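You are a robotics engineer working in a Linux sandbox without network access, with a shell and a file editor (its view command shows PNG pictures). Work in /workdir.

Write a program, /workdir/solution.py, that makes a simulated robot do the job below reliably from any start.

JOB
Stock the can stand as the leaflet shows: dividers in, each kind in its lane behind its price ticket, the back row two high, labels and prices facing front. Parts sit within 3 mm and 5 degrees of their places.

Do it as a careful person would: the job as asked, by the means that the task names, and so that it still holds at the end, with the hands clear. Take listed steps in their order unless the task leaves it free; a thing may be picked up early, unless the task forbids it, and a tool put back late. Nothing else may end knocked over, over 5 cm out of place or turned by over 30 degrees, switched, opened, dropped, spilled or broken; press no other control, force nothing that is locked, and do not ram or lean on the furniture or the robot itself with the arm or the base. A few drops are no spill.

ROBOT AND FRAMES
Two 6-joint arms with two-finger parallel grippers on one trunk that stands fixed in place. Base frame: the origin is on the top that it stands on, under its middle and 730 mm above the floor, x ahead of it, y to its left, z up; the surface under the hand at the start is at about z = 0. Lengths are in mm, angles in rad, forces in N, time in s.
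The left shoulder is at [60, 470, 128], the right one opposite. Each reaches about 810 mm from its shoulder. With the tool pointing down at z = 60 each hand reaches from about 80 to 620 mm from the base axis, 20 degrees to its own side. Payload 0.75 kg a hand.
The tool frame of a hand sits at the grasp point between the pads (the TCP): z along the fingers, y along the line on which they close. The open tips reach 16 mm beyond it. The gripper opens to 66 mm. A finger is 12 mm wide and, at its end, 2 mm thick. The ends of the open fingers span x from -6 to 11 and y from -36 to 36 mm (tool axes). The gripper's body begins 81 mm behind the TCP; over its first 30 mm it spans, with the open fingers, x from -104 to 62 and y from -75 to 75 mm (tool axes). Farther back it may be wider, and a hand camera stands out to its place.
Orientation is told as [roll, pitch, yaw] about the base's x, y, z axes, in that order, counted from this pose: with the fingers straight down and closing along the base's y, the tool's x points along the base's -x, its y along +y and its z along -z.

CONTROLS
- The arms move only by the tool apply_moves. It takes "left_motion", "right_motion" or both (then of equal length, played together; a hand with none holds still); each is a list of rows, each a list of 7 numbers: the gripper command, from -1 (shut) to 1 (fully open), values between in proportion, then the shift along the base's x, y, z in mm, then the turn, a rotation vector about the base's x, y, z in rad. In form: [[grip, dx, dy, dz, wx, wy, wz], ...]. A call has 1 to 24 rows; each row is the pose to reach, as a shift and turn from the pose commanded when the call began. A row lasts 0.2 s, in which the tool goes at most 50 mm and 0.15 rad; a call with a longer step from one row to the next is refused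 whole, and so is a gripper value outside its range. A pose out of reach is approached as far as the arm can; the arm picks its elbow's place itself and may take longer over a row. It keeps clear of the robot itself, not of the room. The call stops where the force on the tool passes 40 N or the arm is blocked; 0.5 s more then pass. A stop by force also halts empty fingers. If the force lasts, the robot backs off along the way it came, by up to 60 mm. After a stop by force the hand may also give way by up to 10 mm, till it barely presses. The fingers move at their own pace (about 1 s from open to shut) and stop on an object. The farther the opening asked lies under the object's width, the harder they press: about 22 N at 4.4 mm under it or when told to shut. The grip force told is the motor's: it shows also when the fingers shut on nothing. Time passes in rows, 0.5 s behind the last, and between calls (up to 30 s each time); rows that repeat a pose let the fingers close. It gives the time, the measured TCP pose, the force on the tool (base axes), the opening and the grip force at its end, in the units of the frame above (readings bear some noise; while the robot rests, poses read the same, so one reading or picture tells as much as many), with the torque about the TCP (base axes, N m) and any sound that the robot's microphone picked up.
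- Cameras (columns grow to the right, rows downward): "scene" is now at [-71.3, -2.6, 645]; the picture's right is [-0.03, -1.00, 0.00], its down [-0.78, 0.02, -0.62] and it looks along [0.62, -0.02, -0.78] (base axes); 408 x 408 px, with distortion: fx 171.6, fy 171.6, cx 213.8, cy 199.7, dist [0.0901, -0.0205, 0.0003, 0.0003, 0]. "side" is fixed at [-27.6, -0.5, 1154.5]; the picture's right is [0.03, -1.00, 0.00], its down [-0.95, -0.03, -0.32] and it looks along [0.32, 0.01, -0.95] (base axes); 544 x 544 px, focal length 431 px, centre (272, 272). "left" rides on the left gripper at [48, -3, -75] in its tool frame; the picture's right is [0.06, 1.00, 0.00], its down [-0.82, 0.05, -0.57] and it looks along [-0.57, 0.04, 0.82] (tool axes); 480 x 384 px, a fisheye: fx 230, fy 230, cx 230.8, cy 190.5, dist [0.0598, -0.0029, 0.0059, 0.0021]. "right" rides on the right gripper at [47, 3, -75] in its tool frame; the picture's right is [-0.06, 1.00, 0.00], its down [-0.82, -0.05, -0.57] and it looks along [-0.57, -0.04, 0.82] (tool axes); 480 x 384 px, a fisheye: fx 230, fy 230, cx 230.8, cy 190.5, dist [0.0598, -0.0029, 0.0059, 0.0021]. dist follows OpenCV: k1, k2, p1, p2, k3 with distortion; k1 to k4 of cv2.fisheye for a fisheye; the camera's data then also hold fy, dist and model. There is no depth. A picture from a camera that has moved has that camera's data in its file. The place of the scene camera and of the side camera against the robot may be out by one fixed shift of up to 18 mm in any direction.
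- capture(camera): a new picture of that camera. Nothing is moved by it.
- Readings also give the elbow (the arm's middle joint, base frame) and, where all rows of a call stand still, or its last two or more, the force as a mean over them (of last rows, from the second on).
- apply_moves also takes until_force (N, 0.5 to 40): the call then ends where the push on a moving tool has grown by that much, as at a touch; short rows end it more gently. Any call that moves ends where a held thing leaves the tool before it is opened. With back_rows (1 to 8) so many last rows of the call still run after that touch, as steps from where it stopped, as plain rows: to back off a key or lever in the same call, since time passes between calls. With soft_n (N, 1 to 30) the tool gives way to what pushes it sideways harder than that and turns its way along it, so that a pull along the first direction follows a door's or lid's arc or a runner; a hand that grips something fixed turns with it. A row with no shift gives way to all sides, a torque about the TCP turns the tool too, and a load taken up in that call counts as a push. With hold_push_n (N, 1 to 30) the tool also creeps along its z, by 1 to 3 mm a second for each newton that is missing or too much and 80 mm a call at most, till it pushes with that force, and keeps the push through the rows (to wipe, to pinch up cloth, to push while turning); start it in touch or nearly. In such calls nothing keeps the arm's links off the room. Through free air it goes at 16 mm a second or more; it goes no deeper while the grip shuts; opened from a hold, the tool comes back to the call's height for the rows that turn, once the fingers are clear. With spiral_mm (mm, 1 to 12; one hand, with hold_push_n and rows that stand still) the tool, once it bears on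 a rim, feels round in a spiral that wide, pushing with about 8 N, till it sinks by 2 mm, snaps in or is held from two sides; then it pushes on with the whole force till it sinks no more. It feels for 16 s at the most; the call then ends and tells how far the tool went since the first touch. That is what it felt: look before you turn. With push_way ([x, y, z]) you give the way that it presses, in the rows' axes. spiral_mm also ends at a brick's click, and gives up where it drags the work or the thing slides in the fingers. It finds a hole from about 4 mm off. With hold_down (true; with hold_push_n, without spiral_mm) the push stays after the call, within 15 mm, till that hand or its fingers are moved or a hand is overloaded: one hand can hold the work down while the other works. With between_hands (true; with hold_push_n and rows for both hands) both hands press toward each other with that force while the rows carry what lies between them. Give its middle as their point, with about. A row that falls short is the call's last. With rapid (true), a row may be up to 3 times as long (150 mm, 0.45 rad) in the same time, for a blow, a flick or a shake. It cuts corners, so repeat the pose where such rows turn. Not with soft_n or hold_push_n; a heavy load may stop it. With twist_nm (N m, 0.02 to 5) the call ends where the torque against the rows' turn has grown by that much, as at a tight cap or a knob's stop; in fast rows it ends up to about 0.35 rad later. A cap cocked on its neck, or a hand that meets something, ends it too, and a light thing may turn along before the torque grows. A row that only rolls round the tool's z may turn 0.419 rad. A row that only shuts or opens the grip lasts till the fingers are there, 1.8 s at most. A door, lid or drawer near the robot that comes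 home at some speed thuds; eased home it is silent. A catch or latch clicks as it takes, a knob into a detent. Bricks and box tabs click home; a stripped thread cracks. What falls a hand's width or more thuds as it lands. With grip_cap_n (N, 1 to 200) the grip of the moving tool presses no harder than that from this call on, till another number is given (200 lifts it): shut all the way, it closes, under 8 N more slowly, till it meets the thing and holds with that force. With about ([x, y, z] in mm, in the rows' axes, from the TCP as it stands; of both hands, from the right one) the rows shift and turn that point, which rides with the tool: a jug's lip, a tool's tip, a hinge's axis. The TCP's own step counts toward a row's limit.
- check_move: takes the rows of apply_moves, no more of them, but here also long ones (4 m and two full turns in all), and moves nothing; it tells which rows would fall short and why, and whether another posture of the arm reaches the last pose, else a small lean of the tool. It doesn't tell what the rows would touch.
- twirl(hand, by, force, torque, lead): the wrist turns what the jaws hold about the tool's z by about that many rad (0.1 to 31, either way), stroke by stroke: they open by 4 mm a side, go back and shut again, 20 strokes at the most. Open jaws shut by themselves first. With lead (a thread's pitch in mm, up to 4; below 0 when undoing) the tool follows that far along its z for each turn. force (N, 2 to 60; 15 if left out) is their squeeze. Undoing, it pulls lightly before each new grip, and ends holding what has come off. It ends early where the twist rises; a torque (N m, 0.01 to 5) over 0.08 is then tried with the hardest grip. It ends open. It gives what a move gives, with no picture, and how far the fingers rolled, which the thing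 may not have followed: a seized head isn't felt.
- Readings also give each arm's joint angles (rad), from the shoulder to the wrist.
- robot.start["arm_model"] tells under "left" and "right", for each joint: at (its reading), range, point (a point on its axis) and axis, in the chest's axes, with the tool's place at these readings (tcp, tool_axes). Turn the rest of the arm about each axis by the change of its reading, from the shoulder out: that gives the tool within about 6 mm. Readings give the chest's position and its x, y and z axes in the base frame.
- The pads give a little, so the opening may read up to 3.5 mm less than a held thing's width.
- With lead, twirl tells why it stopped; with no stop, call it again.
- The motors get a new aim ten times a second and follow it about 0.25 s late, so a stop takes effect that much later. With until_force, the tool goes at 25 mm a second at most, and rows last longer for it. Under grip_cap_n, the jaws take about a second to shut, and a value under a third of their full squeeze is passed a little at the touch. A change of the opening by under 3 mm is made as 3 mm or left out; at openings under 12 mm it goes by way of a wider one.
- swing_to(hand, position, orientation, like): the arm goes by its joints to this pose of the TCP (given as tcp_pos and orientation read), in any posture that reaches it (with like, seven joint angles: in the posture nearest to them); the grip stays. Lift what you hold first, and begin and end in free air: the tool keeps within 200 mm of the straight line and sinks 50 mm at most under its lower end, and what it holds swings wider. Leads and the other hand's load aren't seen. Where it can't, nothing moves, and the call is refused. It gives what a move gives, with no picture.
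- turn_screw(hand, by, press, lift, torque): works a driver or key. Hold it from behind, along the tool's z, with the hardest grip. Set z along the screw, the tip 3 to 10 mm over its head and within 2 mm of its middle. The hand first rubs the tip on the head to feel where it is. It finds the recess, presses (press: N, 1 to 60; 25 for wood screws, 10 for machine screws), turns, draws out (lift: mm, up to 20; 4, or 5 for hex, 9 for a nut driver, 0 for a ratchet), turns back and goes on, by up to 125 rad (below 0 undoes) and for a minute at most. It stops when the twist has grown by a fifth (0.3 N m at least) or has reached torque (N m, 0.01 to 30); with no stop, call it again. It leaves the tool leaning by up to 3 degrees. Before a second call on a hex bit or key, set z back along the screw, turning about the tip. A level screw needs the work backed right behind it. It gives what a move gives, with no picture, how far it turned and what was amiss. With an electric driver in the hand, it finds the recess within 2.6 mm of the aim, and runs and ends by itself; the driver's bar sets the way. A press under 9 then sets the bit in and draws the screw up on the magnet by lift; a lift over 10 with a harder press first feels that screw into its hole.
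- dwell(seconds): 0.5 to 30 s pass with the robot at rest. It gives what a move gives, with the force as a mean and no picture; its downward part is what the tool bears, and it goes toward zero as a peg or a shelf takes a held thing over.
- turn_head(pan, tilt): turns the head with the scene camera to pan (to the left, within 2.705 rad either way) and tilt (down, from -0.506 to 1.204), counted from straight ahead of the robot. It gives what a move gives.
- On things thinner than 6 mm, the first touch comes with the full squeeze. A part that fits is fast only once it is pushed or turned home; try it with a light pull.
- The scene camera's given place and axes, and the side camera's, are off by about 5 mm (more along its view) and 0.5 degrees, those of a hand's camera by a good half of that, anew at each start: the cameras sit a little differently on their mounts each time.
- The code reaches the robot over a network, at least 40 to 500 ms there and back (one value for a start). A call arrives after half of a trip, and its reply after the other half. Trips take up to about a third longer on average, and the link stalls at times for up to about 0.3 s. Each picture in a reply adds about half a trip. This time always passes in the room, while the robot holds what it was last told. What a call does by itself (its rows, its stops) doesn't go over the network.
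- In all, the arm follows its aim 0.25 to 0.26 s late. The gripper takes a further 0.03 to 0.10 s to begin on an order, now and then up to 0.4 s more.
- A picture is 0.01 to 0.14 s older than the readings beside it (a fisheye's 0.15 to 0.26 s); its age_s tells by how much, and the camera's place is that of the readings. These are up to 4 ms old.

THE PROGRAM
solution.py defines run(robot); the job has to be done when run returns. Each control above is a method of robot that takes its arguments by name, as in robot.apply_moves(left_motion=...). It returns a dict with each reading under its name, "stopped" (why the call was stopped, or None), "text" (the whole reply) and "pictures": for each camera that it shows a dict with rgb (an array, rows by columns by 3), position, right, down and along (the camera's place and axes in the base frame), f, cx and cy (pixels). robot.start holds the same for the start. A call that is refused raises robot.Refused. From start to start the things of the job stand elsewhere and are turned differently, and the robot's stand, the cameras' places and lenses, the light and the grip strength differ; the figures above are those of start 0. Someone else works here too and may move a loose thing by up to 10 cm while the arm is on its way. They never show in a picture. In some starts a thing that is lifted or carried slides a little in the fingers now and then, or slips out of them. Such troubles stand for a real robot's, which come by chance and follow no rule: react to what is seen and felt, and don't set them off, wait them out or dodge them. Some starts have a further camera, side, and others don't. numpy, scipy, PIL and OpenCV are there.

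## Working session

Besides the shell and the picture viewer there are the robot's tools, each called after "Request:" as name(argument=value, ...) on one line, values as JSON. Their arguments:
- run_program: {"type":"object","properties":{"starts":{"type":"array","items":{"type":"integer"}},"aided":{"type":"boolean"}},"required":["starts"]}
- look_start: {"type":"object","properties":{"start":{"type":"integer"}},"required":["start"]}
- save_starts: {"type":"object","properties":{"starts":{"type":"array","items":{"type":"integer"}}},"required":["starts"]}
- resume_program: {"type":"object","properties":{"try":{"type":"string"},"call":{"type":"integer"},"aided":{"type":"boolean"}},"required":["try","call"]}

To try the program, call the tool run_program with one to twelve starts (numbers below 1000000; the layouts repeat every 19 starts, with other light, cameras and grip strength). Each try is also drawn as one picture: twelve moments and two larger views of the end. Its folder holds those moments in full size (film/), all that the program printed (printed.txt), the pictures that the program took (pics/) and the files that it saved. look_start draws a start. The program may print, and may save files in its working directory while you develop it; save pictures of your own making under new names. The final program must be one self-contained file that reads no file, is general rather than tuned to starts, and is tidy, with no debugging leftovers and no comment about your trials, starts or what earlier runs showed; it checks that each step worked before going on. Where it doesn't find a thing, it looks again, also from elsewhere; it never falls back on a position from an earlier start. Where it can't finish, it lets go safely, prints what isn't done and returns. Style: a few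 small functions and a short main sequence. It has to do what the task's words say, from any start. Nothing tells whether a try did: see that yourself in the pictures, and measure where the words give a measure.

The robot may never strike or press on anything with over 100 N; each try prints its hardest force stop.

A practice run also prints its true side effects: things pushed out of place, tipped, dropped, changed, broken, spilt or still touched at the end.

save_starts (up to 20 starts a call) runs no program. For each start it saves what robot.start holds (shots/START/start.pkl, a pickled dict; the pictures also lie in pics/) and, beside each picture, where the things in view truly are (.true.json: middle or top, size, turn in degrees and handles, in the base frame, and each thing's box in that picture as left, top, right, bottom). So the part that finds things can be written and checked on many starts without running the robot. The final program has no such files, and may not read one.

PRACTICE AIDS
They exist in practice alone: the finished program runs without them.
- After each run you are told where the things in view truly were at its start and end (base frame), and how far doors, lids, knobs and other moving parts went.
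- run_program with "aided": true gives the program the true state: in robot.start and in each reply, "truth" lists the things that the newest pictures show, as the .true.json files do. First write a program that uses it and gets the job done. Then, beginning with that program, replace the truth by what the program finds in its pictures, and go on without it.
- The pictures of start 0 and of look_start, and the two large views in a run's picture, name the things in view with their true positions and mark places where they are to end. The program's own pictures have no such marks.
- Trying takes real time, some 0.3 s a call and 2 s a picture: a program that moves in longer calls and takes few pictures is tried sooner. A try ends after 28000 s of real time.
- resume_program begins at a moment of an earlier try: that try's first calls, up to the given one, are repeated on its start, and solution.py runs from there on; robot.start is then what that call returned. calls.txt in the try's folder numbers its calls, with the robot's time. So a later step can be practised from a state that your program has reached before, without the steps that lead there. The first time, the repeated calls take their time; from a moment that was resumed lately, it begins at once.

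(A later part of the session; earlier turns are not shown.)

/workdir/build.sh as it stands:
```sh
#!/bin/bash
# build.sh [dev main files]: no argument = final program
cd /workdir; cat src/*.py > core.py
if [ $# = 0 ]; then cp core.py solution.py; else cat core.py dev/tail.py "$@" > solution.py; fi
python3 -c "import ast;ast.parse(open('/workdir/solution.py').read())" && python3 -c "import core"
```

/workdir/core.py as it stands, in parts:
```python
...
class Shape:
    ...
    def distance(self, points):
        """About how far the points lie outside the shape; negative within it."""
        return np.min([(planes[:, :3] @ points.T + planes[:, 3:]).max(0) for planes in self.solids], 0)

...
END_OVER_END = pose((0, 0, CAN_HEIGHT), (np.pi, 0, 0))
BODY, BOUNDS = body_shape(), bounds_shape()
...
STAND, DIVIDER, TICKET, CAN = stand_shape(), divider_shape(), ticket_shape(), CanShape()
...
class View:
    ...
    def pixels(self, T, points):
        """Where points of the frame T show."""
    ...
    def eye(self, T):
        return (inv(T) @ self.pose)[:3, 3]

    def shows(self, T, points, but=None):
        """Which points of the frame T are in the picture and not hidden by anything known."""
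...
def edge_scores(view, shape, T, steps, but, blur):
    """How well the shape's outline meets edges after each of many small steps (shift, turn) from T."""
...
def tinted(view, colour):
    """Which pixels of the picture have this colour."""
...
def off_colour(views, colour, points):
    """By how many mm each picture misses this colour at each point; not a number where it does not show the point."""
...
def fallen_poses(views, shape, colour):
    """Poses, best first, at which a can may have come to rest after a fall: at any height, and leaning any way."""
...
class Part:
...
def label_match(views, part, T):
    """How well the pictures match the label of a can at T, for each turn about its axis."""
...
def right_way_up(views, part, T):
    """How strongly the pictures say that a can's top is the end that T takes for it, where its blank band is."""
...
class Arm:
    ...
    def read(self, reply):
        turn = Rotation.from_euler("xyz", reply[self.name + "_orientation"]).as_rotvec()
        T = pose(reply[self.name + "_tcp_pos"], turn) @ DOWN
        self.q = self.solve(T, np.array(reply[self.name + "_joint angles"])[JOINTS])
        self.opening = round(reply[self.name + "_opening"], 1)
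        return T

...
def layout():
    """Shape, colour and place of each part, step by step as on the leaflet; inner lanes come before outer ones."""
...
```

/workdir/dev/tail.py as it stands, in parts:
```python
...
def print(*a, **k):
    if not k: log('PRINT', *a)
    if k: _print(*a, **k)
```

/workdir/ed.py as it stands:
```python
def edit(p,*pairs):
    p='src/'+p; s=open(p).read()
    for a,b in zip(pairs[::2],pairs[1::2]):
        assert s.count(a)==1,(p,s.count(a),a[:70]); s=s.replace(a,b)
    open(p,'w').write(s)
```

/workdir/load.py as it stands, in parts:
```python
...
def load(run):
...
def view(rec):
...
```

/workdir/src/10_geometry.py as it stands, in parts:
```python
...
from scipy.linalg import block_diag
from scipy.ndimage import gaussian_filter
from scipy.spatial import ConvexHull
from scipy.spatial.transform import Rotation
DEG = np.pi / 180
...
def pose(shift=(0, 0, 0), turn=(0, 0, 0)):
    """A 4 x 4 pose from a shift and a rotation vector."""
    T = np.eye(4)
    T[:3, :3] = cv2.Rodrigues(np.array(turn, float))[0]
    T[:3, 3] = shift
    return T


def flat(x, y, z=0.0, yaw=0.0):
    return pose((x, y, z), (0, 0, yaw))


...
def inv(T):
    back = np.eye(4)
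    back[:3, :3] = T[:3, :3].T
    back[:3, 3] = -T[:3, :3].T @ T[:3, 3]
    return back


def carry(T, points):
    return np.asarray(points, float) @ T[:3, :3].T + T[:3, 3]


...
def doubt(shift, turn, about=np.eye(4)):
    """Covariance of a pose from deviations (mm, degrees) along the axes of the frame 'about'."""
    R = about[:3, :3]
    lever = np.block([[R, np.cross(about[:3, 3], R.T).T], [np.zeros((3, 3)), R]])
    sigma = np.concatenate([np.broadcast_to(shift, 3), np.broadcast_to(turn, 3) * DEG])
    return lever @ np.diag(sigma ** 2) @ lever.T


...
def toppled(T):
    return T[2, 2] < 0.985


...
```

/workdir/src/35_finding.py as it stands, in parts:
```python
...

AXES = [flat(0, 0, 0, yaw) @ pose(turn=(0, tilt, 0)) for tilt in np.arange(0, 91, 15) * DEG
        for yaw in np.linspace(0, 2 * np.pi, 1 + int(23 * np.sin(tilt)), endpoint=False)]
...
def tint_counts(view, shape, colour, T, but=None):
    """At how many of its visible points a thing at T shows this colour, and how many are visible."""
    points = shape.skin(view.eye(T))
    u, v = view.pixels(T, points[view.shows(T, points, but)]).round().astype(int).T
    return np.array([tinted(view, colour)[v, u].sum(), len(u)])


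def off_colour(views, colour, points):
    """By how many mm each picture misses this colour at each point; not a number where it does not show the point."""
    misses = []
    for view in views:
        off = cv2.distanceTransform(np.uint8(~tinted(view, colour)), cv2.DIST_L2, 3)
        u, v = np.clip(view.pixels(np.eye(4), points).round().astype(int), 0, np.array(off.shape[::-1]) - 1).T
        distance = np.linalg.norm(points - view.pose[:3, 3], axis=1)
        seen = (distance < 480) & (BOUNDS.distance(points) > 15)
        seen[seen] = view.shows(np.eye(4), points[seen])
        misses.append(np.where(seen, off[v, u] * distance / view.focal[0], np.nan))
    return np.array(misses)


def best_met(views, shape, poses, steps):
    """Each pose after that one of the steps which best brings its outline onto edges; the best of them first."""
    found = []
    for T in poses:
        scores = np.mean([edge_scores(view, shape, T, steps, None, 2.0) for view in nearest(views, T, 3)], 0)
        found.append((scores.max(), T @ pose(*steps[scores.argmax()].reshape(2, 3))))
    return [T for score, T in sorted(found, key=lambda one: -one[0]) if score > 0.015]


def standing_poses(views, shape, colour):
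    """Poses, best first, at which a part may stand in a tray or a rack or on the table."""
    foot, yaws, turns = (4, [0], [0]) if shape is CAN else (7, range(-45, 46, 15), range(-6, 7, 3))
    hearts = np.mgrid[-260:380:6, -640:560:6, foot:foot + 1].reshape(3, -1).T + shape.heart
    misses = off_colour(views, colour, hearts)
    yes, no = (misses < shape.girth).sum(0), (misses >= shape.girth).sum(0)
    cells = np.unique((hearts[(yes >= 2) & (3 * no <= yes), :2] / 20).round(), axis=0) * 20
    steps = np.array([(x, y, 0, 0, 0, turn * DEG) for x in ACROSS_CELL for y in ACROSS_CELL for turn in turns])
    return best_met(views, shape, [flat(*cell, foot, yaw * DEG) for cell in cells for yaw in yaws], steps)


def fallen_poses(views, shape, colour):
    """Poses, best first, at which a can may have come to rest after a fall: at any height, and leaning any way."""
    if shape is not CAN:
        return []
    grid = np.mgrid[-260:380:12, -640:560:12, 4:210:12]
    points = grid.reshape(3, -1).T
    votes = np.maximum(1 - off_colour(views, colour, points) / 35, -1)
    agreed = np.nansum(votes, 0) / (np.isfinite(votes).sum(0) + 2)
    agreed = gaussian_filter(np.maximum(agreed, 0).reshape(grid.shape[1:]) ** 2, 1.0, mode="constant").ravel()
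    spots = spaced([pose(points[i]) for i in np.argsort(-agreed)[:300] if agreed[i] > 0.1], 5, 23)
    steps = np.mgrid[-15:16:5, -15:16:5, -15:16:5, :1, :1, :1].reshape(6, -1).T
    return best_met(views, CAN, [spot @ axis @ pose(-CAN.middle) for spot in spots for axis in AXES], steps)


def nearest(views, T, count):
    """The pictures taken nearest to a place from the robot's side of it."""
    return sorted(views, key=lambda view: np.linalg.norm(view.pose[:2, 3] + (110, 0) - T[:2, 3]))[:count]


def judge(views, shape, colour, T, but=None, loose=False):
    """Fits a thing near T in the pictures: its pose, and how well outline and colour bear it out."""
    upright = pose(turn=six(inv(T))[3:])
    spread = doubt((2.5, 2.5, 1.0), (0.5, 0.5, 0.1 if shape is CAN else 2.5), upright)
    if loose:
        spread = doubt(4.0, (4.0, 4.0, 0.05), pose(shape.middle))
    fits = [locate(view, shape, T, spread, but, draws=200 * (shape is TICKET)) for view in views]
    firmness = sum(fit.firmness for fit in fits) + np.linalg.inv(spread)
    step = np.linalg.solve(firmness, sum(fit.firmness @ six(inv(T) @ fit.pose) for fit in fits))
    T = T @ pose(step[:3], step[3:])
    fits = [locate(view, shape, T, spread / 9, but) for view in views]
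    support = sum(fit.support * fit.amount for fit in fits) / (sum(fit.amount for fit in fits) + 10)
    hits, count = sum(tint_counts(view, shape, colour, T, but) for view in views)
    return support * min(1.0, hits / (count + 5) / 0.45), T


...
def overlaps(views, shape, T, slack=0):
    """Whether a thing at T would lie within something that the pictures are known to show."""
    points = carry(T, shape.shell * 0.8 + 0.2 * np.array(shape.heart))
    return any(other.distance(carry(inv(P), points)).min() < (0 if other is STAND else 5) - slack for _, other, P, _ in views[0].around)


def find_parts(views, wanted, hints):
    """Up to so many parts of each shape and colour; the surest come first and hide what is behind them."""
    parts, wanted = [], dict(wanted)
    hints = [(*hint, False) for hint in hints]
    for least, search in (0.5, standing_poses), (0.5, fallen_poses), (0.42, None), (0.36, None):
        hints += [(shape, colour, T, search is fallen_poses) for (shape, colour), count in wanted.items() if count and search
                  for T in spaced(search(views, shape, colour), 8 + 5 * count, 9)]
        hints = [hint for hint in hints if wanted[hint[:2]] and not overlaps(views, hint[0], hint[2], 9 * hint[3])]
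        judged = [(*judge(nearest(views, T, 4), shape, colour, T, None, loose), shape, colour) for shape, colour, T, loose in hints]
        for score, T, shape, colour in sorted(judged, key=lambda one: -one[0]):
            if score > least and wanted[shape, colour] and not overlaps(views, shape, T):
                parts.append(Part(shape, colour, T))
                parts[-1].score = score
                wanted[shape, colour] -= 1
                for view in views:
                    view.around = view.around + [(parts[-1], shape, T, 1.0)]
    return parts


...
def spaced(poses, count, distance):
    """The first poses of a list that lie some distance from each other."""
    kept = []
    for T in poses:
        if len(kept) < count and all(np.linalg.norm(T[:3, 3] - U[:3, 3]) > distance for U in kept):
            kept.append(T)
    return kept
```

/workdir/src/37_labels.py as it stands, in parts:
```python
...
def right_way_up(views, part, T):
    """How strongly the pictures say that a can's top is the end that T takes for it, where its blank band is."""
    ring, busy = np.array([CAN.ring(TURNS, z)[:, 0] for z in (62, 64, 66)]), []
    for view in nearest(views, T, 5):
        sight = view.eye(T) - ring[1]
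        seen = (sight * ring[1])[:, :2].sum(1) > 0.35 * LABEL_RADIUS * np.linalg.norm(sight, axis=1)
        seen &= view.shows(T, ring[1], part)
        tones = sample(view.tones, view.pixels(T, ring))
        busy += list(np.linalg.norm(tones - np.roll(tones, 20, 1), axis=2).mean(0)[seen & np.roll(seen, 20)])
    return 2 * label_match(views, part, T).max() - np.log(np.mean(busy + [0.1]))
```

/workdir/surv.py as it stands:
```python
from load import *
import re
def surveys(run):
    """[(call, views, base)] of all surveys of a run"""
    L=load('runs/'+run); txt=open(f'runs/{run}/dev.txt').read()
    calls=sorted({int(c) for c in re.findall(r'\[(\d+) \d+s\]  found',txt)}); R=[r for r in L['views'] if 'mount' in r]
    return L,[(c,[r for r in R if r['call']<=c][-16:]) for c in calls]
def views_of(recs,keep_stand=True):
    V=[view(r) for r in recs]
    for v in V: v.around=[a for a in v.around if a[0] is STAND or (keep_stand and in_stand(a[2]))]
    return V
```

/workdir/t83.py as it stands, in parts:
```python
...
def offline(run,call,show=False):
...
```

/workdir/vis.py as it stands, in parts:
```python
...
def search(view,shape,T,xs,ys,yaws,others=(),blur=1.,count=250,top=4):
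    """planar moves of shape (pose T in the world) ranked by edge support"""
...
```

View /workdir/v/a.png

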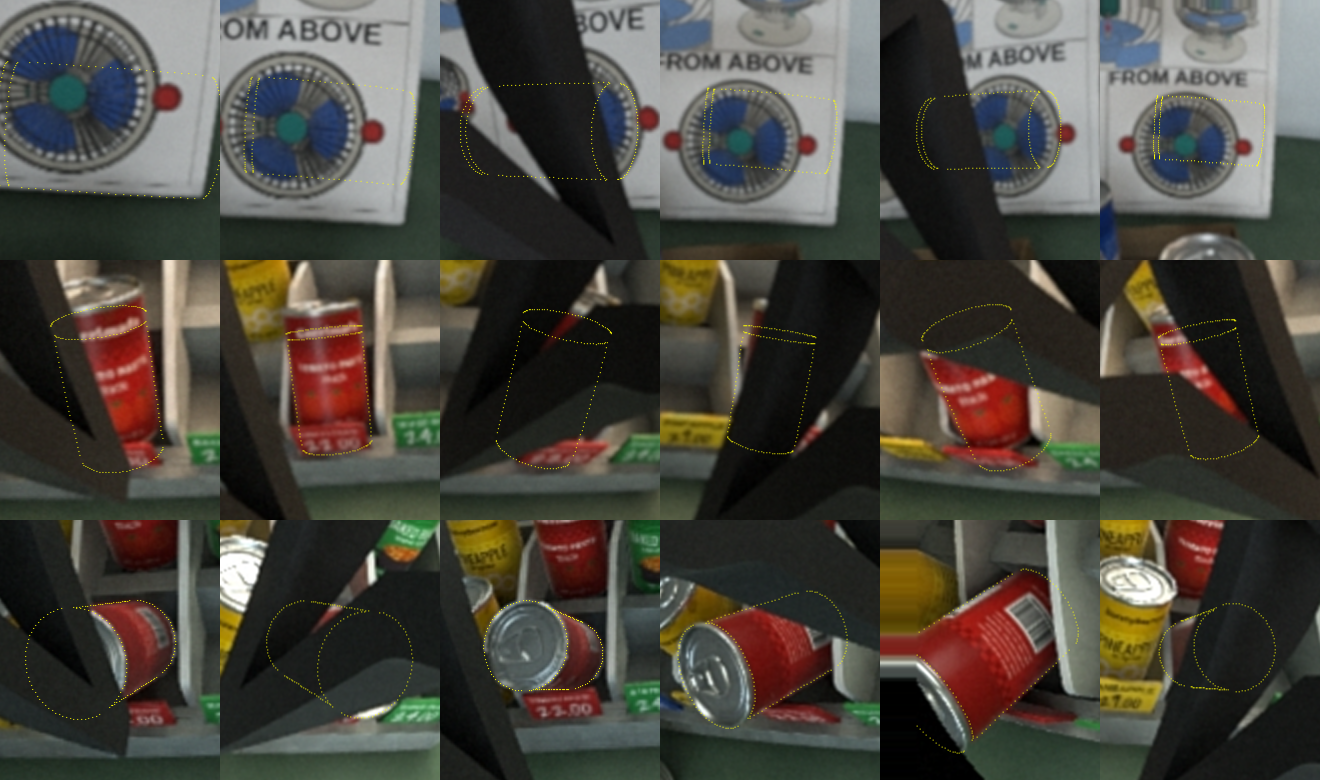

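```bash
cd /workdir && python3 - <<'EOF'
from ed import edit
edit('35_finding.py','''def best_met(views, shape, poses, steps):
    """Each pose after that one of the steps which best brings its outline onto edges; the best of them first."""
    found = []
    for T in poses:
        scores = np.mean([edge_scores(view, shape, T, steps, None, 2.0) for view in nearest(views, T, 3)], 0)
        found.append((scores.max(), T @ pose(*steps[scores.argmax()].reshape(2, 3))))
''','''def best_met(views, shape, spots, rests, steps):
    """Each resting pose at each spot, after the step that best brings its outline onto edges; the best first."""
    found = []
    for spot in spots:
        near = clearest(views, shape, spot @ rests[0], 3)
        for T in spot @ rests:
            scores = np.mean([edge_scores(view, shape, T, steps, None, 2.0) for view in near], 0)
            found.append((scores.max(), T @ pose(*steps[scores.argmax()].reshape(2, 3))))
''','''    return best_met(views, shape, [flat(*cell, foot, yaw * DEG) for cell in cells for yaw in yaws], steps)
''','''    return best_met(views, shape, [flat(*cell) for cell in cells], [flat(0, 0, foot, yaw * DEG) for yaw in yaws], steps)
''','''    spots = spaced([pose(points[i]) for i in np.argsort(-agreed)[:300] if agreed[i] > 0.1], 5, 23)
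''','''    spots = []
    while len(spots) < 10 and agreed.max() > 0.04:
        spots.append(pose(points[agreed.argmax()]))
        agreed *= np.interp(np.linalg.norm(points - spots[-1][:3, 3], axis=1), (20, 22, 70, 100), (0, 0.6, 0.6, 1))
''','''    return best_met(views, CAN, [spot @ axis @ pose(-CAN.middle) for spot in spots for axis in AXES], steps)
''','''    return best_met(views, CAN, spots, AXES @ pose(-CAN.middle), steps)
''','''def nearest(views, T, count):
    """The pictures taken nearest to a place from the robot's side of it."""
    return sorted(views, key=lambda view: np.linalg.norm(view.pose[:2, 3] + (110, 0) - T[:2, 3]))[:count]
''','''def clearest(views, shape, T, count, but=None):
    """The pictures that show most of a thing at T, taken near it from the robot's side."""
    def poorness(view):
        return np.linalg.norm(view.pose[:2, 3] + (110, 0) - T[:2, 3]) - 250 * view.shows(T, shape.shell[::4], but).mean()
    return sorted(views, key=poorness)[:count]
''','''        judged = [(*judge(nearest(views, T, 4), shape, colour, T, None, loose), shape, colour) for shape, colour, T, loose in hints]
        for score, T, shape, colour in sorted(judged, key=lambda one: -one[0]):
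            if score > least and wanted[shape, colour] and not overlaps(views, shape, T):
''','''        judged = [(*judge(clearest(views, shape, T, 4), shape, colour, T, None, loose), shape, colour, loose)
                  for shape, colour, T, loose in hints]
        for score, T, shape, colour, loose in sorted(judged, key=lambda one: -one[0]):
            if score > least and wanted[shape, colour] and not overlaps(views, shape, T, 5 * loose):
''')
edit('37_labels.py','nearest(views, T, 5)','clearest(views, CAN, T, 5, part)')
EOF
./build.sh; (python3 t83.py 0 > /tmp/a.txt &  python3 t83.py 1 > /tmp/b.txt; wait); cat /tmp/a.txt /tmp/b.txt | grep -v TRUE
```

```text
031_start49 377 39 s 11 of 11 min 0.54
   red can 0.67 [ 37.1 -27.9  62.4] up 3.07 vs 1.75 tilt 45 yaw 172
031_start53 437 45 s 8 of 9 min 0.59
031_start50 492 57 s 8 of 8 min 0.54
   yellow can 0.69 [ 192.  -275.7   28.3] up 3.28 vs 1.77 tilt 91 yaw 9
031_start54 512 50 s 8 of 9 min 0.39
   red can 0.39 [ 59.1 -31.2  60.6] up 2.17 vs 2.05 tilt 15 yaw -17
031_start49 612 27 s 7 of 7 min 0.56
   red can 0.81 [-61.4 128.9  26.2] up 3.25 vs 2.28 tilt 90 yaw 105
   red can 0.66 [ 35.2 -27.8  64.5] up 3.17 vs 2.11 tilt 45 yaw 174
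029_start42 796 20 s 2 of 2 min 0.64
   green can 0.77 [ 195.1 -319.9   50. ] up 2.84 vs 1.67 tilt 58 yaw 79
026_start7 642 20 s 3 of 3 min 0.62
   red can 0.70 [-84.6  75.3  26.5] up 2.62 vs 1.90 tilt 90 yaw 146
026_start0 930 33 s 2 of 2 min 0.57
   blue can 0.77 [ 64.5 203.3  50.1] up 2.99 vs 2.39 tilt 91 yaw -95
   green can 0.57 [ 171.6 -188.4   27.8] up 1.70 vs 2.85 tilt 90 yaw -91
031_start54 385 36 s 11 of 11 min 0.52
   red can 0.56 [ 50.4 -31.2  65.2] up 2.74 vs 2.62 tilt 27 yaw 1
031_start52 670 44 s 5 of 6 min 0.41
031_start52 420 42 s 9 of 9 min 0.56
   blue can 0.81 [ 83.5 294.4  44.2] up 3.24 vs 2.28 tilt 54 yaw 94
031_start54 633 43 s 9 of 9 min 0.53
   blue can 0.67 [ -98.7 -147.    25.5] up 3.39 vs 2.05 tilt 90 yaw -179
   red can 0.62 [ 55.6 -32.4  67.5] up 2.71 vs 2.25 tilt 29 yaw -4
031_start53 630 38 s 5 of 6 min 0.60
   green can 0.70 [-170.7  364.    27.9] up 3.04 vs 2.00 tilt 89 yaw -172
029_start45 548 25 s 4 of 4 min 0.55
   yellow can 0.70 [ -63.  -353.7   30.6] up 2.79 vs 2.18 tilt 89 yaw 171
026_start0 434 28 s 9 of 9 min 0.50
   blue can 0.79 [ 64.6 203.   49.8] up 2.97 vs 2.37 tilt 91 yaw -95
031_start52 735 26 s 5 of 6 min 0.60
   green can 0.65 [ 55.3 -97.   60.6] 
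```

```bash
cd /workdir && cat > t86.py <<'EOF'
# benchmark of the rough stray search
from t83 import *
GT=[('031_start49:377','red',(35,-28,65),45,174),('031_start49:612','red',(35,-28,65),45,174),('031_start49:612','red',(-61,129,26),90,105),
('031_start53:437','blue',(38,103,68),47,165),('031_start53:630','blue',(38,103,68),47,165),('031_start53:544','blue',(38,103,68),47,165),('031_start53:630','green',(-170,364,27),90,-172),
('031_start54:385','red',(55,-32,67),30,-4),('031_start54:512','red',(55,-32,67),30,-4),('031_start54:633','red',(55,-32,67),30,-4),('031_start54:512','blue',(51,178,61),30,-82),
('031_start52:670','green',(59,-326,136),0,0),('031_start50:492','yellow',(192,-276,28),90,9),('031_start52:420','blue',(83,294,44),55,93),
('029_start42:796','green',(195,-320,50),57,79),('026_start0:930','green',(172,-188,27),90,89),('029_start45:548','yellow',(-63,-354,30),90,171),('026_start0:434','blue',(64,203,50),90,-95)]
K=pickle.load(open('known86.pkl','rb')) if os.path.exists('known86.pkl') else {}
def case(g):
    run,call=g[0].split(':'); call=int(call)
    L=load('runs/'+run); R=[r for r in L['views'] if 'mount' in r and r['call']>call][:20 if run>'028' else 16]; V=views_of(R)
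    if g[0] not in K:
        _,_,P=offline(run,call); K[g[0]]=[(p.shape.name.upper(),p.pose) for p in P if not toppled(p.pose) and p.score>.5]; pickle.dump(K,open('known86.pkl','wb'))
    for v in V: v.around=v.around+[(i,SH[n],T,1.0) for i,(n,T) in enumerate(K[g[0]]) if np.linalg.norm(carry(T,CAN.middle)-g[2])>25]
    return V,pose(g[2])@flat(0,0,0,g[4]*DEG)@pose(turn=(0,g[3]*DEG,0))@pose(-CAN.middle)
def off(T,U): return np.linalg.norm(carry(T,CAN.middle)-carry(U,CAN.middle)),np.degrees(np.arccos(min(1,abs(T[:3,2]@U[:3,2]))))
if __name__=='__main__':
    for g in GT[int(sys.argv[1])::int(sys.argv[2])]:
        V,U=case(g); t=time.time(); H=spaced(fallen_poses(V,CAN,g[1]),13,9); t=time.time()-t
        J=[judge(clearest(V,CAN,T,4),CAN,g[1],T,None,True) for T in H]; i=int(np.argmax([j[0] for j in J]))
        r=[k for k,T in enumerate(H) if off(T,U)[0]<10 and off(T,U)[1]<18]; s,W=judge(clearest(V,CAN,U,4),CAN,g[1],U,None,True)
        print(g[0][4:],g[1],'%.0fs'%t,'rank',r[:1],'best %.2f'%J[i][0],np.array(off(J[i][1],U)),'from truth %.2f'%s,np.array(off(W,U)),'wrong %.2f'%max([j[0] for j in J if off(j[1],U)[0]>25]+[0]),flush=True)
EOF
python3 t86.py 0 1 | grep rank
```

```text
Still running in the background as job /tmp/bash_jobs.1000/56d44f51572d (pid 12981).
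```

```bash
cd /workdir; cat /tmp/bash_jobs.1000/56d44f51572d/stdout /tmp/bash_jobs.1000/56d44f51572d/stderr
```

```text
start49:377 red 12s rank [0] best 0.67 [3.3 1.1] from truth 0.66 [0.4 0.1] wrong 0.23
start49:612 red 11s rank [2] best 0.81 [188.2  75.4] from truth 0.66 [0.1 0.3] wrong 0.81
start49:612 red 11s rank [0] best 0.81 [0.5 0.1] from truth 0.81 [0.4 0.1] wrong 0.66
start53:437 blue 11s rank [] best 0.26 [485.3  18.2] from truth 0.49 [4.7 2.4] wrong 0.26
start53:630 blue 11s rank [] best 0.26 [484.7  18. ] from truth 0.46 [4.9 2.1] wrong 0.26
start53:544 blue 10s rank [] best 0.26 [484.2  18.4] from truth 0.48 [5.  2.3] wrong 0.26
start53:630 green 10s rank [0] best 0.70 [1.2 0.9] from truth 0.70 [1.1 1. ] wrong 0.38
start54:385 red 11s rank [0] best 0.56 [5.  3.7] from truth 0.62 [4.1 5.3] wrong 0.29
start54:512 red 10s rank [1] best 0.39 [ 7.6 16. ] from truth 0.70 [1.1 0.7] wrong 0.37
start54:633 red 11s rank [0] best 0.62 [0.9 0.6] from truth 0.62 [1.  0.4] wrong 0.25
start54:512 blue 10s rank [] best 0.33 [12.8 13.7] from truth 0.66 [0.5 0.5] wrong 0.26
start52:670 green 11s rank [] best 0.41 [85.2  1.4] from truth 0.62 [0.6 0.1] wrong 0.41
start50:492 yellow 11s rank [] best 0.69 [0.4 1. ] from truth 0.70 [1.  0.9] wrong 0.24
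start52:420 blue 10s rank [0] best 0.81 [0.7 1. ] from truth 0.81 [1.3 0.9] wrong 0.00
start42:796 green 12s rank [0] best 0.77 [0.1 1.1] from truth 0.78 [0.6 0.8] wrong 0.40
start0:930 green 11s rank [] best 0.57 [1.  0.5] from truth 0.63 [0.9 1.4] wrong 0.28
start45:548 yellow 11s rank [0] best 0.70 [0.7 1. ] from truth 0.71 [0.6 0.2] wrong 0.02
start0:434 blue 10s rank [0] best 0.79 [0.6 0.7] from truth 0.79 [0.5 0.9] wrong 0.24
```

```bash
cd /workdir && cat > t87.py <<'EOF'
from t86 import *
def seeds(views,colour):
    grid = np.mgrid[-260:380:12, -640:560:12, 4:210:12]
    points = grid.reshape(3, -1).T
    m=off_colour(views, colour, points)
    out=[]
    for name,votes in ('a',np.maximum(1 - m / 35, -1)),('b',np.clip(1.7 - m / 25, -2,1)):
        agreed = np.nansum(votes, 0) / (np.isfinite(votes).sum(0) + 2)
        agreed = gaussian_filter(np.maximum(agreed, 0).reshape(grid.shape[1:]) ** 2, 1.0, mode="constant").ravel(); spots=[]
        while len(spots) < 10 and agreed.max() > 0.04:
            spots.append((points[agreed.argmax()],agreed.max()))
            agreed *= np.interp(np.linalg.norm(points - spots[-1][0], axis=1), (20, 22, 70, 100), (0, 0.6, 0.6, 1))
        out.append(spots)
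    return out
for g in [GT[i] for i in (3,4,8,10,11,12,15)][int(sys.argv[1])::2]:
    V,U=case(g)
    for S in seeds(V,g[1]): print(g[0][4:],g[1],*['%d(%.2f)'%(np.abs(p-g[2]).max(),a) for p,a in S])
    print('   miss',off_colour(V,g[1],np.array([g[2]],float)).ravel().round())
EOF
(python3 t87.py 0 > /tmp/a.txt &  python3 t87.py 1 > /tmp/b.txt; wait); cat /tmp/a.txt /tmp/b.txt | sed 's/nan/-/g; s/  */ /g'
```

```text
start53:437 blue 289(0.44) 349(0.40) 34(0.34) 337(0.34) 313(0.31) 313(0.30) 253(0.30) 421(0.27) 289(0.25) 301(0.23)
start53:437 blue 277(0.55) 265(0.50) 301(0.48) 34(0.47) 337(0.47) 361(0.43) 313(0.43) 170(0.38) 116(0.35) 92(0.35)
 miss [21. 28. 26. - 0. 2. - - - - - - - - - - - - - -]
start54:512 red 15(0.43) 460(0.33) 69(0.29) 184(0.25) 201(0.24) 39(0.24) 376(0.22) 484(0.20) 93(0.20) 460(0.20)
start54:512 red 196(0.46) 376(0.46) 448(0.45) 51(0.45) 57(0.41) 484(0.39) 201(0.37) 160(0.34) 93(0.33) 141(0.33)
 miss [- - - - 0. - - - - - 0. 0. - - - 0. - - - -]
start52:670 green 72(0.53) 202(0.40) 24(0.40) 214(0.38) 96(0.32) 103(0.23) 24(0.22) 202(0.21) 202(0.20) 65(0.20)
start52:670 green 96(0.59) 214(0.53) 29(0.52) 190(0.48) 778(0.43) 55(0.42) 127(0.36) 55(0.35) 502(0.34) 120(0.34)
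 miss [- - - - - - - - - - - - 0. 0. - 0. - 0. - 0.]
start0:930 green 24(0.49) 156(0.34) 352(0.30) 36(0.28) 97(0.25) 204(0.24) 436(0.21) 168(0.19) 640(0.18) 132(0.18)
start0:930 green 48(0.54) 364(0.49) 120(0.47) 412(0.42) 436(0.41) 628(0.40) 168(0.36) 688(0.34) 204(0.33) 36(0.32)
 miss [- - - - - - - - 0. 0. 1. 0. 8. - - -]
start53:630 blue 289(0.44) 50(0.42) 349(0.41) 337(0.34) 34(0.34) 313(0.32) 253(0.30) 421(0.28) 289(0.24) 68(0.24)
start53:630 blue 277(0.54) 265(0.50) 44(0.49) 301(0.48) 337(0.47) 46(0.45) 361(0.43) 146(0.35) 116(0.35) 191(0.33)
 miss [18. 31. 27. - 0. 2. - - - - - - - - - - - - - -]
start54:512 blue 33(0.62) 214(0.43) 51(0.42) 274(0.40) 250(0.34) 238(0.34) 86(0.34) 33(0.33) 217(0.31) 238(0.30)
start54:512 blue 33(0.63) 202(0.52) 217(0.51) 63(0.50) 238(0.48) 145(0.48) 86(0.46) 238(0.46) 214(0.44) 286(0.42)
 miss [ 0. 0. 0. 0. 0. 0. - 0. - - - - - - - - - - - -]
start50:492 yellow 24(0.54) 64(0.38) 320(0.30) 188(0.30) 44(0.28) 320(0.27) 164(0.23) 128(0.19) 64(0.18) 356(0.18)
start50:492 yellow 24(0.65) 76(0.48) 152(0.47) 164(0.43) 332(0.40) 440(0.40) 24(0.38) 344(0.37) 104(0.35) 224(0.32)
 miss [- - - - - - - - - - 0. 0. 2. 0. 0. 6. - - 0. 2.]
```

```bash
cd /workdir && cat > t87.py <<'EOF'
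from t86 import *
def seeds(views,colour):
    points = np.mgrid[-260:380:10, -640:560:10, 27:200:10].reshape(3, -1).T
    points=points[(BOUNDS.distance(points)>25)&(STAND.distance(points)>18)]
    for _,sh,P,_ in views[0].around[1:]: points=points[sh.distance(carry(inv(P),points))>18]
    S=[]
    for view in views:
        u, v = np.clip(view.pixels(np.eye(4), points).round().astype(int), 0, np.array(view.rgb.shape[1::-1]) - 1).T
        seen=np.linalg.norm(points - view.pose[:3, 3], axis=1)<480; seen[seen]=view.shows(np.eye(4),points[seen]); S.append((u,v,seen))
    out=[]
    for sig,mode in (8,0),(13,0),(8,1),(13,1),(13,2):
        votes=np.array([np.where(seen,cv2.GaussianBlur(np.float32(tinted(view,colour)),(0,0),sig)[v,u],np.nan) for view,(u,v,seen) in zip(views,S)])
        n=np.isfinite(votes).sum(0)
        agreed=[np.nansum(votes,0)/(n+1.5),np.exp((np.nansum(np.log(votes+.03),0)+np.log(.1))/(n+1)),(np.nansum(np.sqrt(votes),0)/(n+1))**2][mode]; spots=[]
        while len(spots) < 16:
            spots.append((points[agreed.argmax()],agreed.max()))
            agreed *= np.interp(np.linalg.norm(points - spots[-1][0], axis=1), (20, 22, 70, 100), (0, 0.8, 0.8, 1))
        out.append(spots)
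    return out
for g in GT[int(sys.argv[1])::2]:
    V,U=case(g); o=[]
    for S in seeds(V,g[1]):
        d=[np.abs(p-g[2]).max() for p,a in S]; i=next((i for i,x in enumerate(d) if x<=16),-1); o.append('%2d(%2d,%.2f)'%(i,d[i] if i>=0 else min(d),S[i][1]))
    print('%-20s'%(g[0][4:]+g[1]),*o,flush=True)
EOF
(python3 t87.py 0 > /tmp/a.txt &  python3 t87.py 1 > /tmp/b.txt; wait); cat /tmp/a.txt /tmp/b.txt
```

```text
start49:377red        0(12,0.60)  0( 8,0.49)  2(12,0.34)  0(12,0.47)  0(12,0.43)
start49:612red        1( 9,0.62)  0(11,0.65)  1( 9,0.59)  0(11,0.63)  0(11,0.60)
start53:630blue      -1(39,0.28) -1(31,0.21) -1(52,0.27) -1(39,0.22) -1(31,0.16)
start53:630green     -1(20,0.25) 15(14,0.19) -1(20,0.23) -1(20,0.20) 10(14,0.17)
start54:512red        0(15,0.70)  0(15,0.58)  0(15,0.65)  0(15,0.56)  0(15,0.52)
start54:512blue       0(11,0.81)  0(14,0.71)  0(11,0.77)  0(14,0.68)  0(14,0.66)
start50:492yellow     1(14,0.45) -1(18,0.18)  1(14,0.45) -1(18,0.18) -1(18,0.12)
start42:796green      0(15,0.69)  0( 5,0.52)  0(15,0.66)  0( 5,0.52)  0( 5,0.48)
start45:548yellow     7(14,0.32)  0( 7,0.43)  6(14,0.31)  0( 7,0.43)  0( 7,0.38)
start49:612red        2(12,0.59)  2( 8,0.47) -1(18,0.26)  2(12,0.46)  2(12,0.41)
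start53:437blue      -1(31,0.30) -1(21,0.21) -1(103,0.25) -1(31,0.22) -1(31,0.16)
start53:544blue      -1(39,0.28) -1(39,0.20) -1(52,0.27) -1(39,0.22) -1(31,0.16)
start54:385red        1( 8,0.53)  0(15,0.58)  1( 8,0.48)  0(15,0.55)  0(15,0.52)
start54:633red        0(15,0.74)  0(15,0.58)  0(15,0.70)  0(15,0.57)  0(15,0.54)
start52:670green      2( 4,0.53)  1(14,0.44)  7(14,0.35)  4(14,0.34)  4(14,0.32)
start52:420blue       0(13,0.77)  0(13,0.62)  0(13,0.72)  0(13,0.60)  0(13,0.58)
start0:930green      -1(18,0.16)  0(12,0.41) -1(18,0.17)  0(12,0.42)  0(12,0.37)
start0:434blue        3( 7,0.45)  0(13,0.64)  1( 7,0.53)  0(13,0.61)  0(13,0.59)
```

```bash
cd /workdir && python3 - <<'EOF'
import re
s=open('src/35_finding.py').read()
a=s.index('def off_colour'); b=s.index('def best_met')
s=s[:a]+'''def readings(views, maps, points):
    """What a map of each picture holds at each point; not a number where the picture does not show the point."""
    values = []
    for view, image in zip(views, maps):
        u, v = np.clip(view.pixels(np.eye(4), points).round().astype(int), 0, np.array(image.shape[::-1]) - 1).T
        seen = np.linalg.norm(points - view.pose[:3, 3], axis=1) < 480
        seen[seen] = view.shows(np.eye(4), points[seen])
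        values.append(np.where(seen, image[v, u], np.nan))
    return np.array(values)


'''+s[b:]
open('src/35_finding.py','w').write(s)
from ed import edit
a=s.index('def fallen_poses'); b=s.index('def clearest')
edit('35_finding.py','''    misses = off_colour(views, colour, hearts)
''','''    hearts = hearts[BOUNDS.distance(hearts) > 15]
    misses = readings(views, [cv2.distanceTransform(np.uint8(~tinted(view, colour)), cv2.DIST_L2, 3) for view in views], hearts)
    misses *= [np.linalg.norm(hearts - view.pose[:3, 3], axis=1) / view.focal[0] for view in views]
''',s[a:b],'''def coloured_spots(views, colour):
    """Points with room for a can around which the pictures show most of this colour, and the stand's free pockets."""
    pockets = [carry(place, CAN.middle) for _, _, place in layout()[-12:-4]]
    points = np.vstack([np.mgrid[-260:380:10, -640:560:10, 27:200:10].reshape(3, -1).T, pockets])
    for _, shape, T, _ in views[0].around + [(None, BOUNDS, np.eye(4), 0)]:
        points = points[shape.distance(carry(inv(T), points)) > 20]
    votes = readings(views, [cv2.GaussianBlur(np.float32(tinted(view, colour)), (0, 0), 13) for view in views], points)
    agreed = np.nansum(votes, 0) / (np.isfinite(votes).sum(0) + 1.5)
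    spots = [point for point, share in zip(points[-8:], agreed[-8:]) if point[2] < 100 and share > 0.05]
    for _ in range(12):
        spots.append(points[agreed.argmax()])
        agreed *= np.interp(np.linalg.norm(points - spots[-1], axis=1), (20, 22, 70, 100), (0, 0.8, 0.8, 1))
    return spots


def fallen_poses(views, shape, colour):
    """Poses, best first, at which a can may have come to rest after a fall: at any height, and leaning any way."""
    if shape is not CAN:
        return []
    coarse = np.mgrid[-18:19:6, -18:19:6, -18:19:6, :1, :1, :1].reshape(6, -1).T
    fine = np.random.default_rng(0).multivariate_normal(np.zeros(6), ASKEW, 1000)
    poses = best_met(views, CAN, map(pose, coloured_spots(views, colour)), AXES @ pose(-CAN.middle), coarse)
    poses = [T for T in poses[:150] if tint_share(clearest(views, CAN, T, 3), CAN, colour, T) > 0.3]
    for count in 50, 25:
        poses = best_met(views, CAN, spaced(poses, count, 5), [np.eye(4)], fine)
    return poses


''','''        spread = doubt(4.0, (4.0, 4.0, 0.05), pose(shape.middle))
''','''        spread = ASKEW
''','''    hits, count = sum(tint_counts(view, shape, colour, T, but) for view in views)
    return support * min(1.0, hits / (count + 5) / 0.45), T
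''','''    return support * min(1.0, tint_share(views, shape, colour, T, but) / 0.45), T
''','''def readings(''','''def tint_share(views, shape, colour, T, but=None):
    hits, count = sum(tint_counts(view, shape, colour, T, but) for view in views)
    return hits / (count + 5)


def readings(''','''AXES = [''','''ASKEW = doubt(4.0, (4.5, 4.5, 0.05), pose(CAN.middle))
AXES = [''')
edit('10_geometry.py','from scipy.ndimage import gaussian_filter\n','')
EOF
./build.sh; (python3 t86.py 0 2 > /tmp/a.txt &  python3 t86.py 1 2 > /tmp/b.txt; wait); cat /tmp/a.txt /tmp/b.txt
```

```text
start49:377 red 26s rank [0] best 0.67 [0.4 0.1] from truth 0.66 [0.4 0.1] wrong 0.27
start49:612 red 25s rank [0] best 0.81 [0.4 0.1] from truth 0.81 [0.4 0.1] wrong 0.66
start53:630 blue 25s rank [0] best 0.35 [65.9 69.1] from truth 0.46 [4.9 2.1] wrong 0.35
start53:630 green 21s rank [0] best 0.71 [0.8 1.7] from truth 0.70 [1.1 1.1] wrong 0.28
start54:512 red 28s rank [0] best 0.70 [1.1 0.7] from truth 0.70 [1.1 0.7] wrong 0.38
start54:512 blue 28s rank [0] best 0.66 [0.6 0.5] from truth 0.66 [0.5 0.5] wrong 0.28
start50:492 yellow 25s rank [0] best 0.71 [1.1 0.9] from truth 0.70 [1.  0.9] wrong 0.28
start42:796 green 29s rank [0] best 0.78 [0.6 0.7] from truth 0.78 [0.6 0.8] wrong 0.27
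start45:548 yellow 27s rank [0] best 0.71 [0.6 0.3] from truth 0.71 [0.6 0.2] wrong 0.37
start49:612 red 27s rank [2] best 0.81 [188.1  75.5] from truth 0.66 [0.1 0.3] wrong 0.81
start53:437 blue 25s rank [0] best 0.50 [4.8 2.6] from truth 0.48 [4.  3.1] wrong 0.26
start53:544 blue 26s rank [0] best 0.44 [4.7 4.2] from truth 0.46 [4.8 2.3] wrong 0.37
start54:385 red 27s rank [0] best 0.62 [4.3 5.8] from truth 0.62 [4.  5.4] wrong 0.38
start54:633 red 28s rank [0] best 0.63 [0.9 0.3] from truth 0.63 [1.1 0.5] wrong 0.39
start52:670 green 27s rank [1] best 0.62 [0.6 0.2] from truth 0.62 [0.6 0.1] wrong 0.38
start52:420 blue 26s rank [0] best 0.81 [1.3 0.8] from truth 0.81 [1.3 0.9] wrong 0.30
start0:930 green 26s rank [0] best 0.65 [3.3 3.3] from truth 0.64 [0.9 1.4] wrong 0.33
start0:434 blue 25s rank [0] best 0.79 [0.6 0.8] from truth 0.79 [0.5 0.9] wrong 0.28
```

```bash
cd /workdir && python3 - <<'EOF'
from ed import edit
edit('35_finding.py','''    """Points with room for a can around which the pictures show most of this colour, and the stand's free pockets."""
    pockets = [carry(place, CAN.middle) for _, _, place in layout()[-12:-4]]
    points = np.vstack([np.mgrid[-260:380:10, -640:560:10, 27:200:10].reshape(3, -1).T, pockets])
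''','''    """Points with room for a can around which the pictures show most of this colour; less will do in a deep pocket."""
    points = np.mgrid[-260:380:10, -640:560:10, 27:200:10].reshape(3, -1).T
''','''    agreed = np.nansum(votes, 0) / (np.isfinite(votes).sum(0) + 1.5)
    spots = [point for point, share in zip(points[-8:], agreed[-8:]) if point[2] < 100 and share > 0.05]
    for _ in range(12):
''','''    agreed, spots = np.nansum(votes, 0) / (np.isfinite(votes).sum(0) + 1.5), []
    for _, _, place in layout()[-12:-4]:
        agreed[np.linalg.norm(points - carry(place, CAN.middle), axis=1) < 12] *= 3
    for _ in range(15):
''')
EOF
./build.sh; (python3 t86.py 0 2 > /tmp/a.txt &  python3 t86.py 1 2 > /tmp/b.txt; wait); cat /tmp/a.txt /tmp/b.txt | cut -d' ' -f1-10
```

```text
start49:377 red 31s rank [0] best 0.67 [0.5 0.1] from
start49:612 red 28s rank [0] best 0.81 [0.4 0.1] from
start53:630 blue 28s rank [0] best 0.42 [4.6 3.9] from
start53:630 green 26s rank [0] best 0.71 [0.8 1.7] from
start54:512 red 31s rank [0] best 0.70 [1.1 0.8] from
start54:512 blue 30s rank [0] best 0.66 [0.6 0.5] from
start50:492 yellow 29s rank [0] best 0.71 [1.1 0.9] from
start42:796 green 30s rank [0] best 0.78 [0.6 0.7] from
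start45:548 yellow 29s rank [0] best 0.71 [0.6 0.3] from
start49:612 red 30s rank [2] best 0.81 [188.1  75.5]
start53:437 blue 28s rank [0] best 0.50 [4.8 2.4] from
start53:544 blue 29s rank [0] best 0.47 [4.7 4. ]
start54:385 red 32s rank [0] best 0.62 [4.3 5.7] from
start54:633 red 32s rank [0] best 0.63 [1.2 0.7] from
start52:670 green 29s rank [1] best 0.62 [0.6 0.2] from
start52:420 blue 31s rank [0] best 0.81 [1.3 0.8] from
start0:930 green 28s rank [0] best 0.65 [3.3 3.3] from
start0:434 blue 28s rank [0] best 0.79 [0.6 0.8] from
```

```bash
cd /workdir && cat > t88.py <<'EOF'
# margins of the top-end test for upright cans in surveys
from surv import *
import sys
def logged(run):
    txt=open(f'runs/{run}/dev.txt').read().split('\n'); S={}
    for l in txt:
        m=re.search(r'\[(\d+) .*found (\w+) (\w+) [\d.]+ \[(.*?)\] ?(L?)',l)
        if m and not m[5]:
            x,y,z,w=map(float,m[4].split()); S.setdefault(int(m[1]),[]).append(Part({'can':CAN,'divider':DIVIDER,'ticket':TICKET}[m[3]],m[2],flat(x,y,z,w*DEG)))
    return S
if __name__=='__main__':
  out=[]
  for run in [os.path.basename(d) for d in sorted(glob.glob('runs/029_*')+glob.glob('runs/031_*'))][int(sys.argv[1])::2]:
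    L=load('runs/'+run); R=[r for r in L['views'] if 'mount' in r]; S=logged(run)
    for k,(c,P) in enumerate(S.items()):
        if k and not any(p.shape is CAN and abs(p.pose[1,3])<150 for p in P): continue
        V=views_of([r for r in R if r['call']<=c][-20:])
        for v in V: v.around=v.around+[(p,p.shape,p.pose,1.0) for p in P]
        for p in P:
            if p.shape is CAN and (k==0 or abs(p.pose[1,3])<150):
                a,b=(right_way_up(V,p,T) for T in (p.pose,p.pose@END_OVER_END)); la,lb=(label_match(V,p,T).max() for T in (p.pose,p.pose@END_OVER_END))
                out.append((run,c,p.colour,p.pose[:3,3],a-b,la,lb))
  pickle.dump(out,open(f'/tmp/m{sys.argv[1]}.pkl','wb'))
EOF
(python3 t88.py 0 &  python3 t88.py 1; wait); python3 - <<'EOF'
import pickle,numpy as np
O=pickle.load(open('/tmp/m0.pkl','rb'))+pickle.load(open('/tmp/m1.pkl','rb'))
for name,sel in ('tray',lambda o:abs(o[3][1])>150),('table',lambda o:abs(o[3][1])<150):
  for c in 'red','blue','yellow','green':
    m=np.array([o[4:] for o in O if o[2]==c and sel(o)])
    if len(m): print(name,c,len(m),np.percentile(m[:,0],[0,5,25,50,100]).round(2),'label',np.percentile(m[:,1],[0,5,50]).round(2),np.percentile(m[:,2],[50,100]).round(2))
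for o in sorted(O,key=lambda o:o[4])[:8]: print(o[0],o[1],o[2],o[3],np.round(o[4:],2))
EOF
```

```text
tray red 48 [-0.    0.57  0.92  1.16  2.  ] label [0.58 0.61 0.69] [0.35 0.57]
tray blue 48 [-0.01  0.24  0.56  0.77  1.16] label [0.52 0.58 0.67] [0.58 0.81]
tray yellow 48 [0.07 0.14 0.6  0.92 1.6 ] label [0.24 0.3  0.6 ] [0.39 0.58]
tray green 48 [0.14 0.59 0.99 1.23 1.81] label [0.28 0.35 0.52] [0.22 0.33]
table red 9 [0.98 1.03 1.14 1.21 1.64] label [0.4  0.4  0.64] [0.45 0.57]
table blue 15 [0.76 0.98 1.32 1.51 1.7 ] label [0.37 0.44 0.6 ] [0.31 0.42]
table green 11 [1.08 1.09 1.31 1.48 1.9 ] label [0.48 0.48 0.54] [0.26 0.32]
029_start42 61 blue [ 81.7 344.1   5.5] [-0.01  0.77  0.57]
029_start44 61 red [ 65.8 354.8   5. ] [-0.    0.69  0.3 ]
029_start44 61 yellow [ 102.  -453.1    5.5] [0.07 0.42 0.49]
029_start42 61 yellow [ 298.  -343.8    5.6] [0.08 0.24 0.34]
031_start49 61 blue [ 80.5 343.2   4.4] [0.13 0.77 0.57]
029_start42 61 green [ 208.4 -422.     5.9] [0.14 0.28 0.16]
029_start44 61 yellow [ 257.1 -349.1    4.6] [0.14 0.29 0.39]
029_start39 61 yellow [ -55.5 -459.5    4.9] [0.14 0.42 0.32]
```

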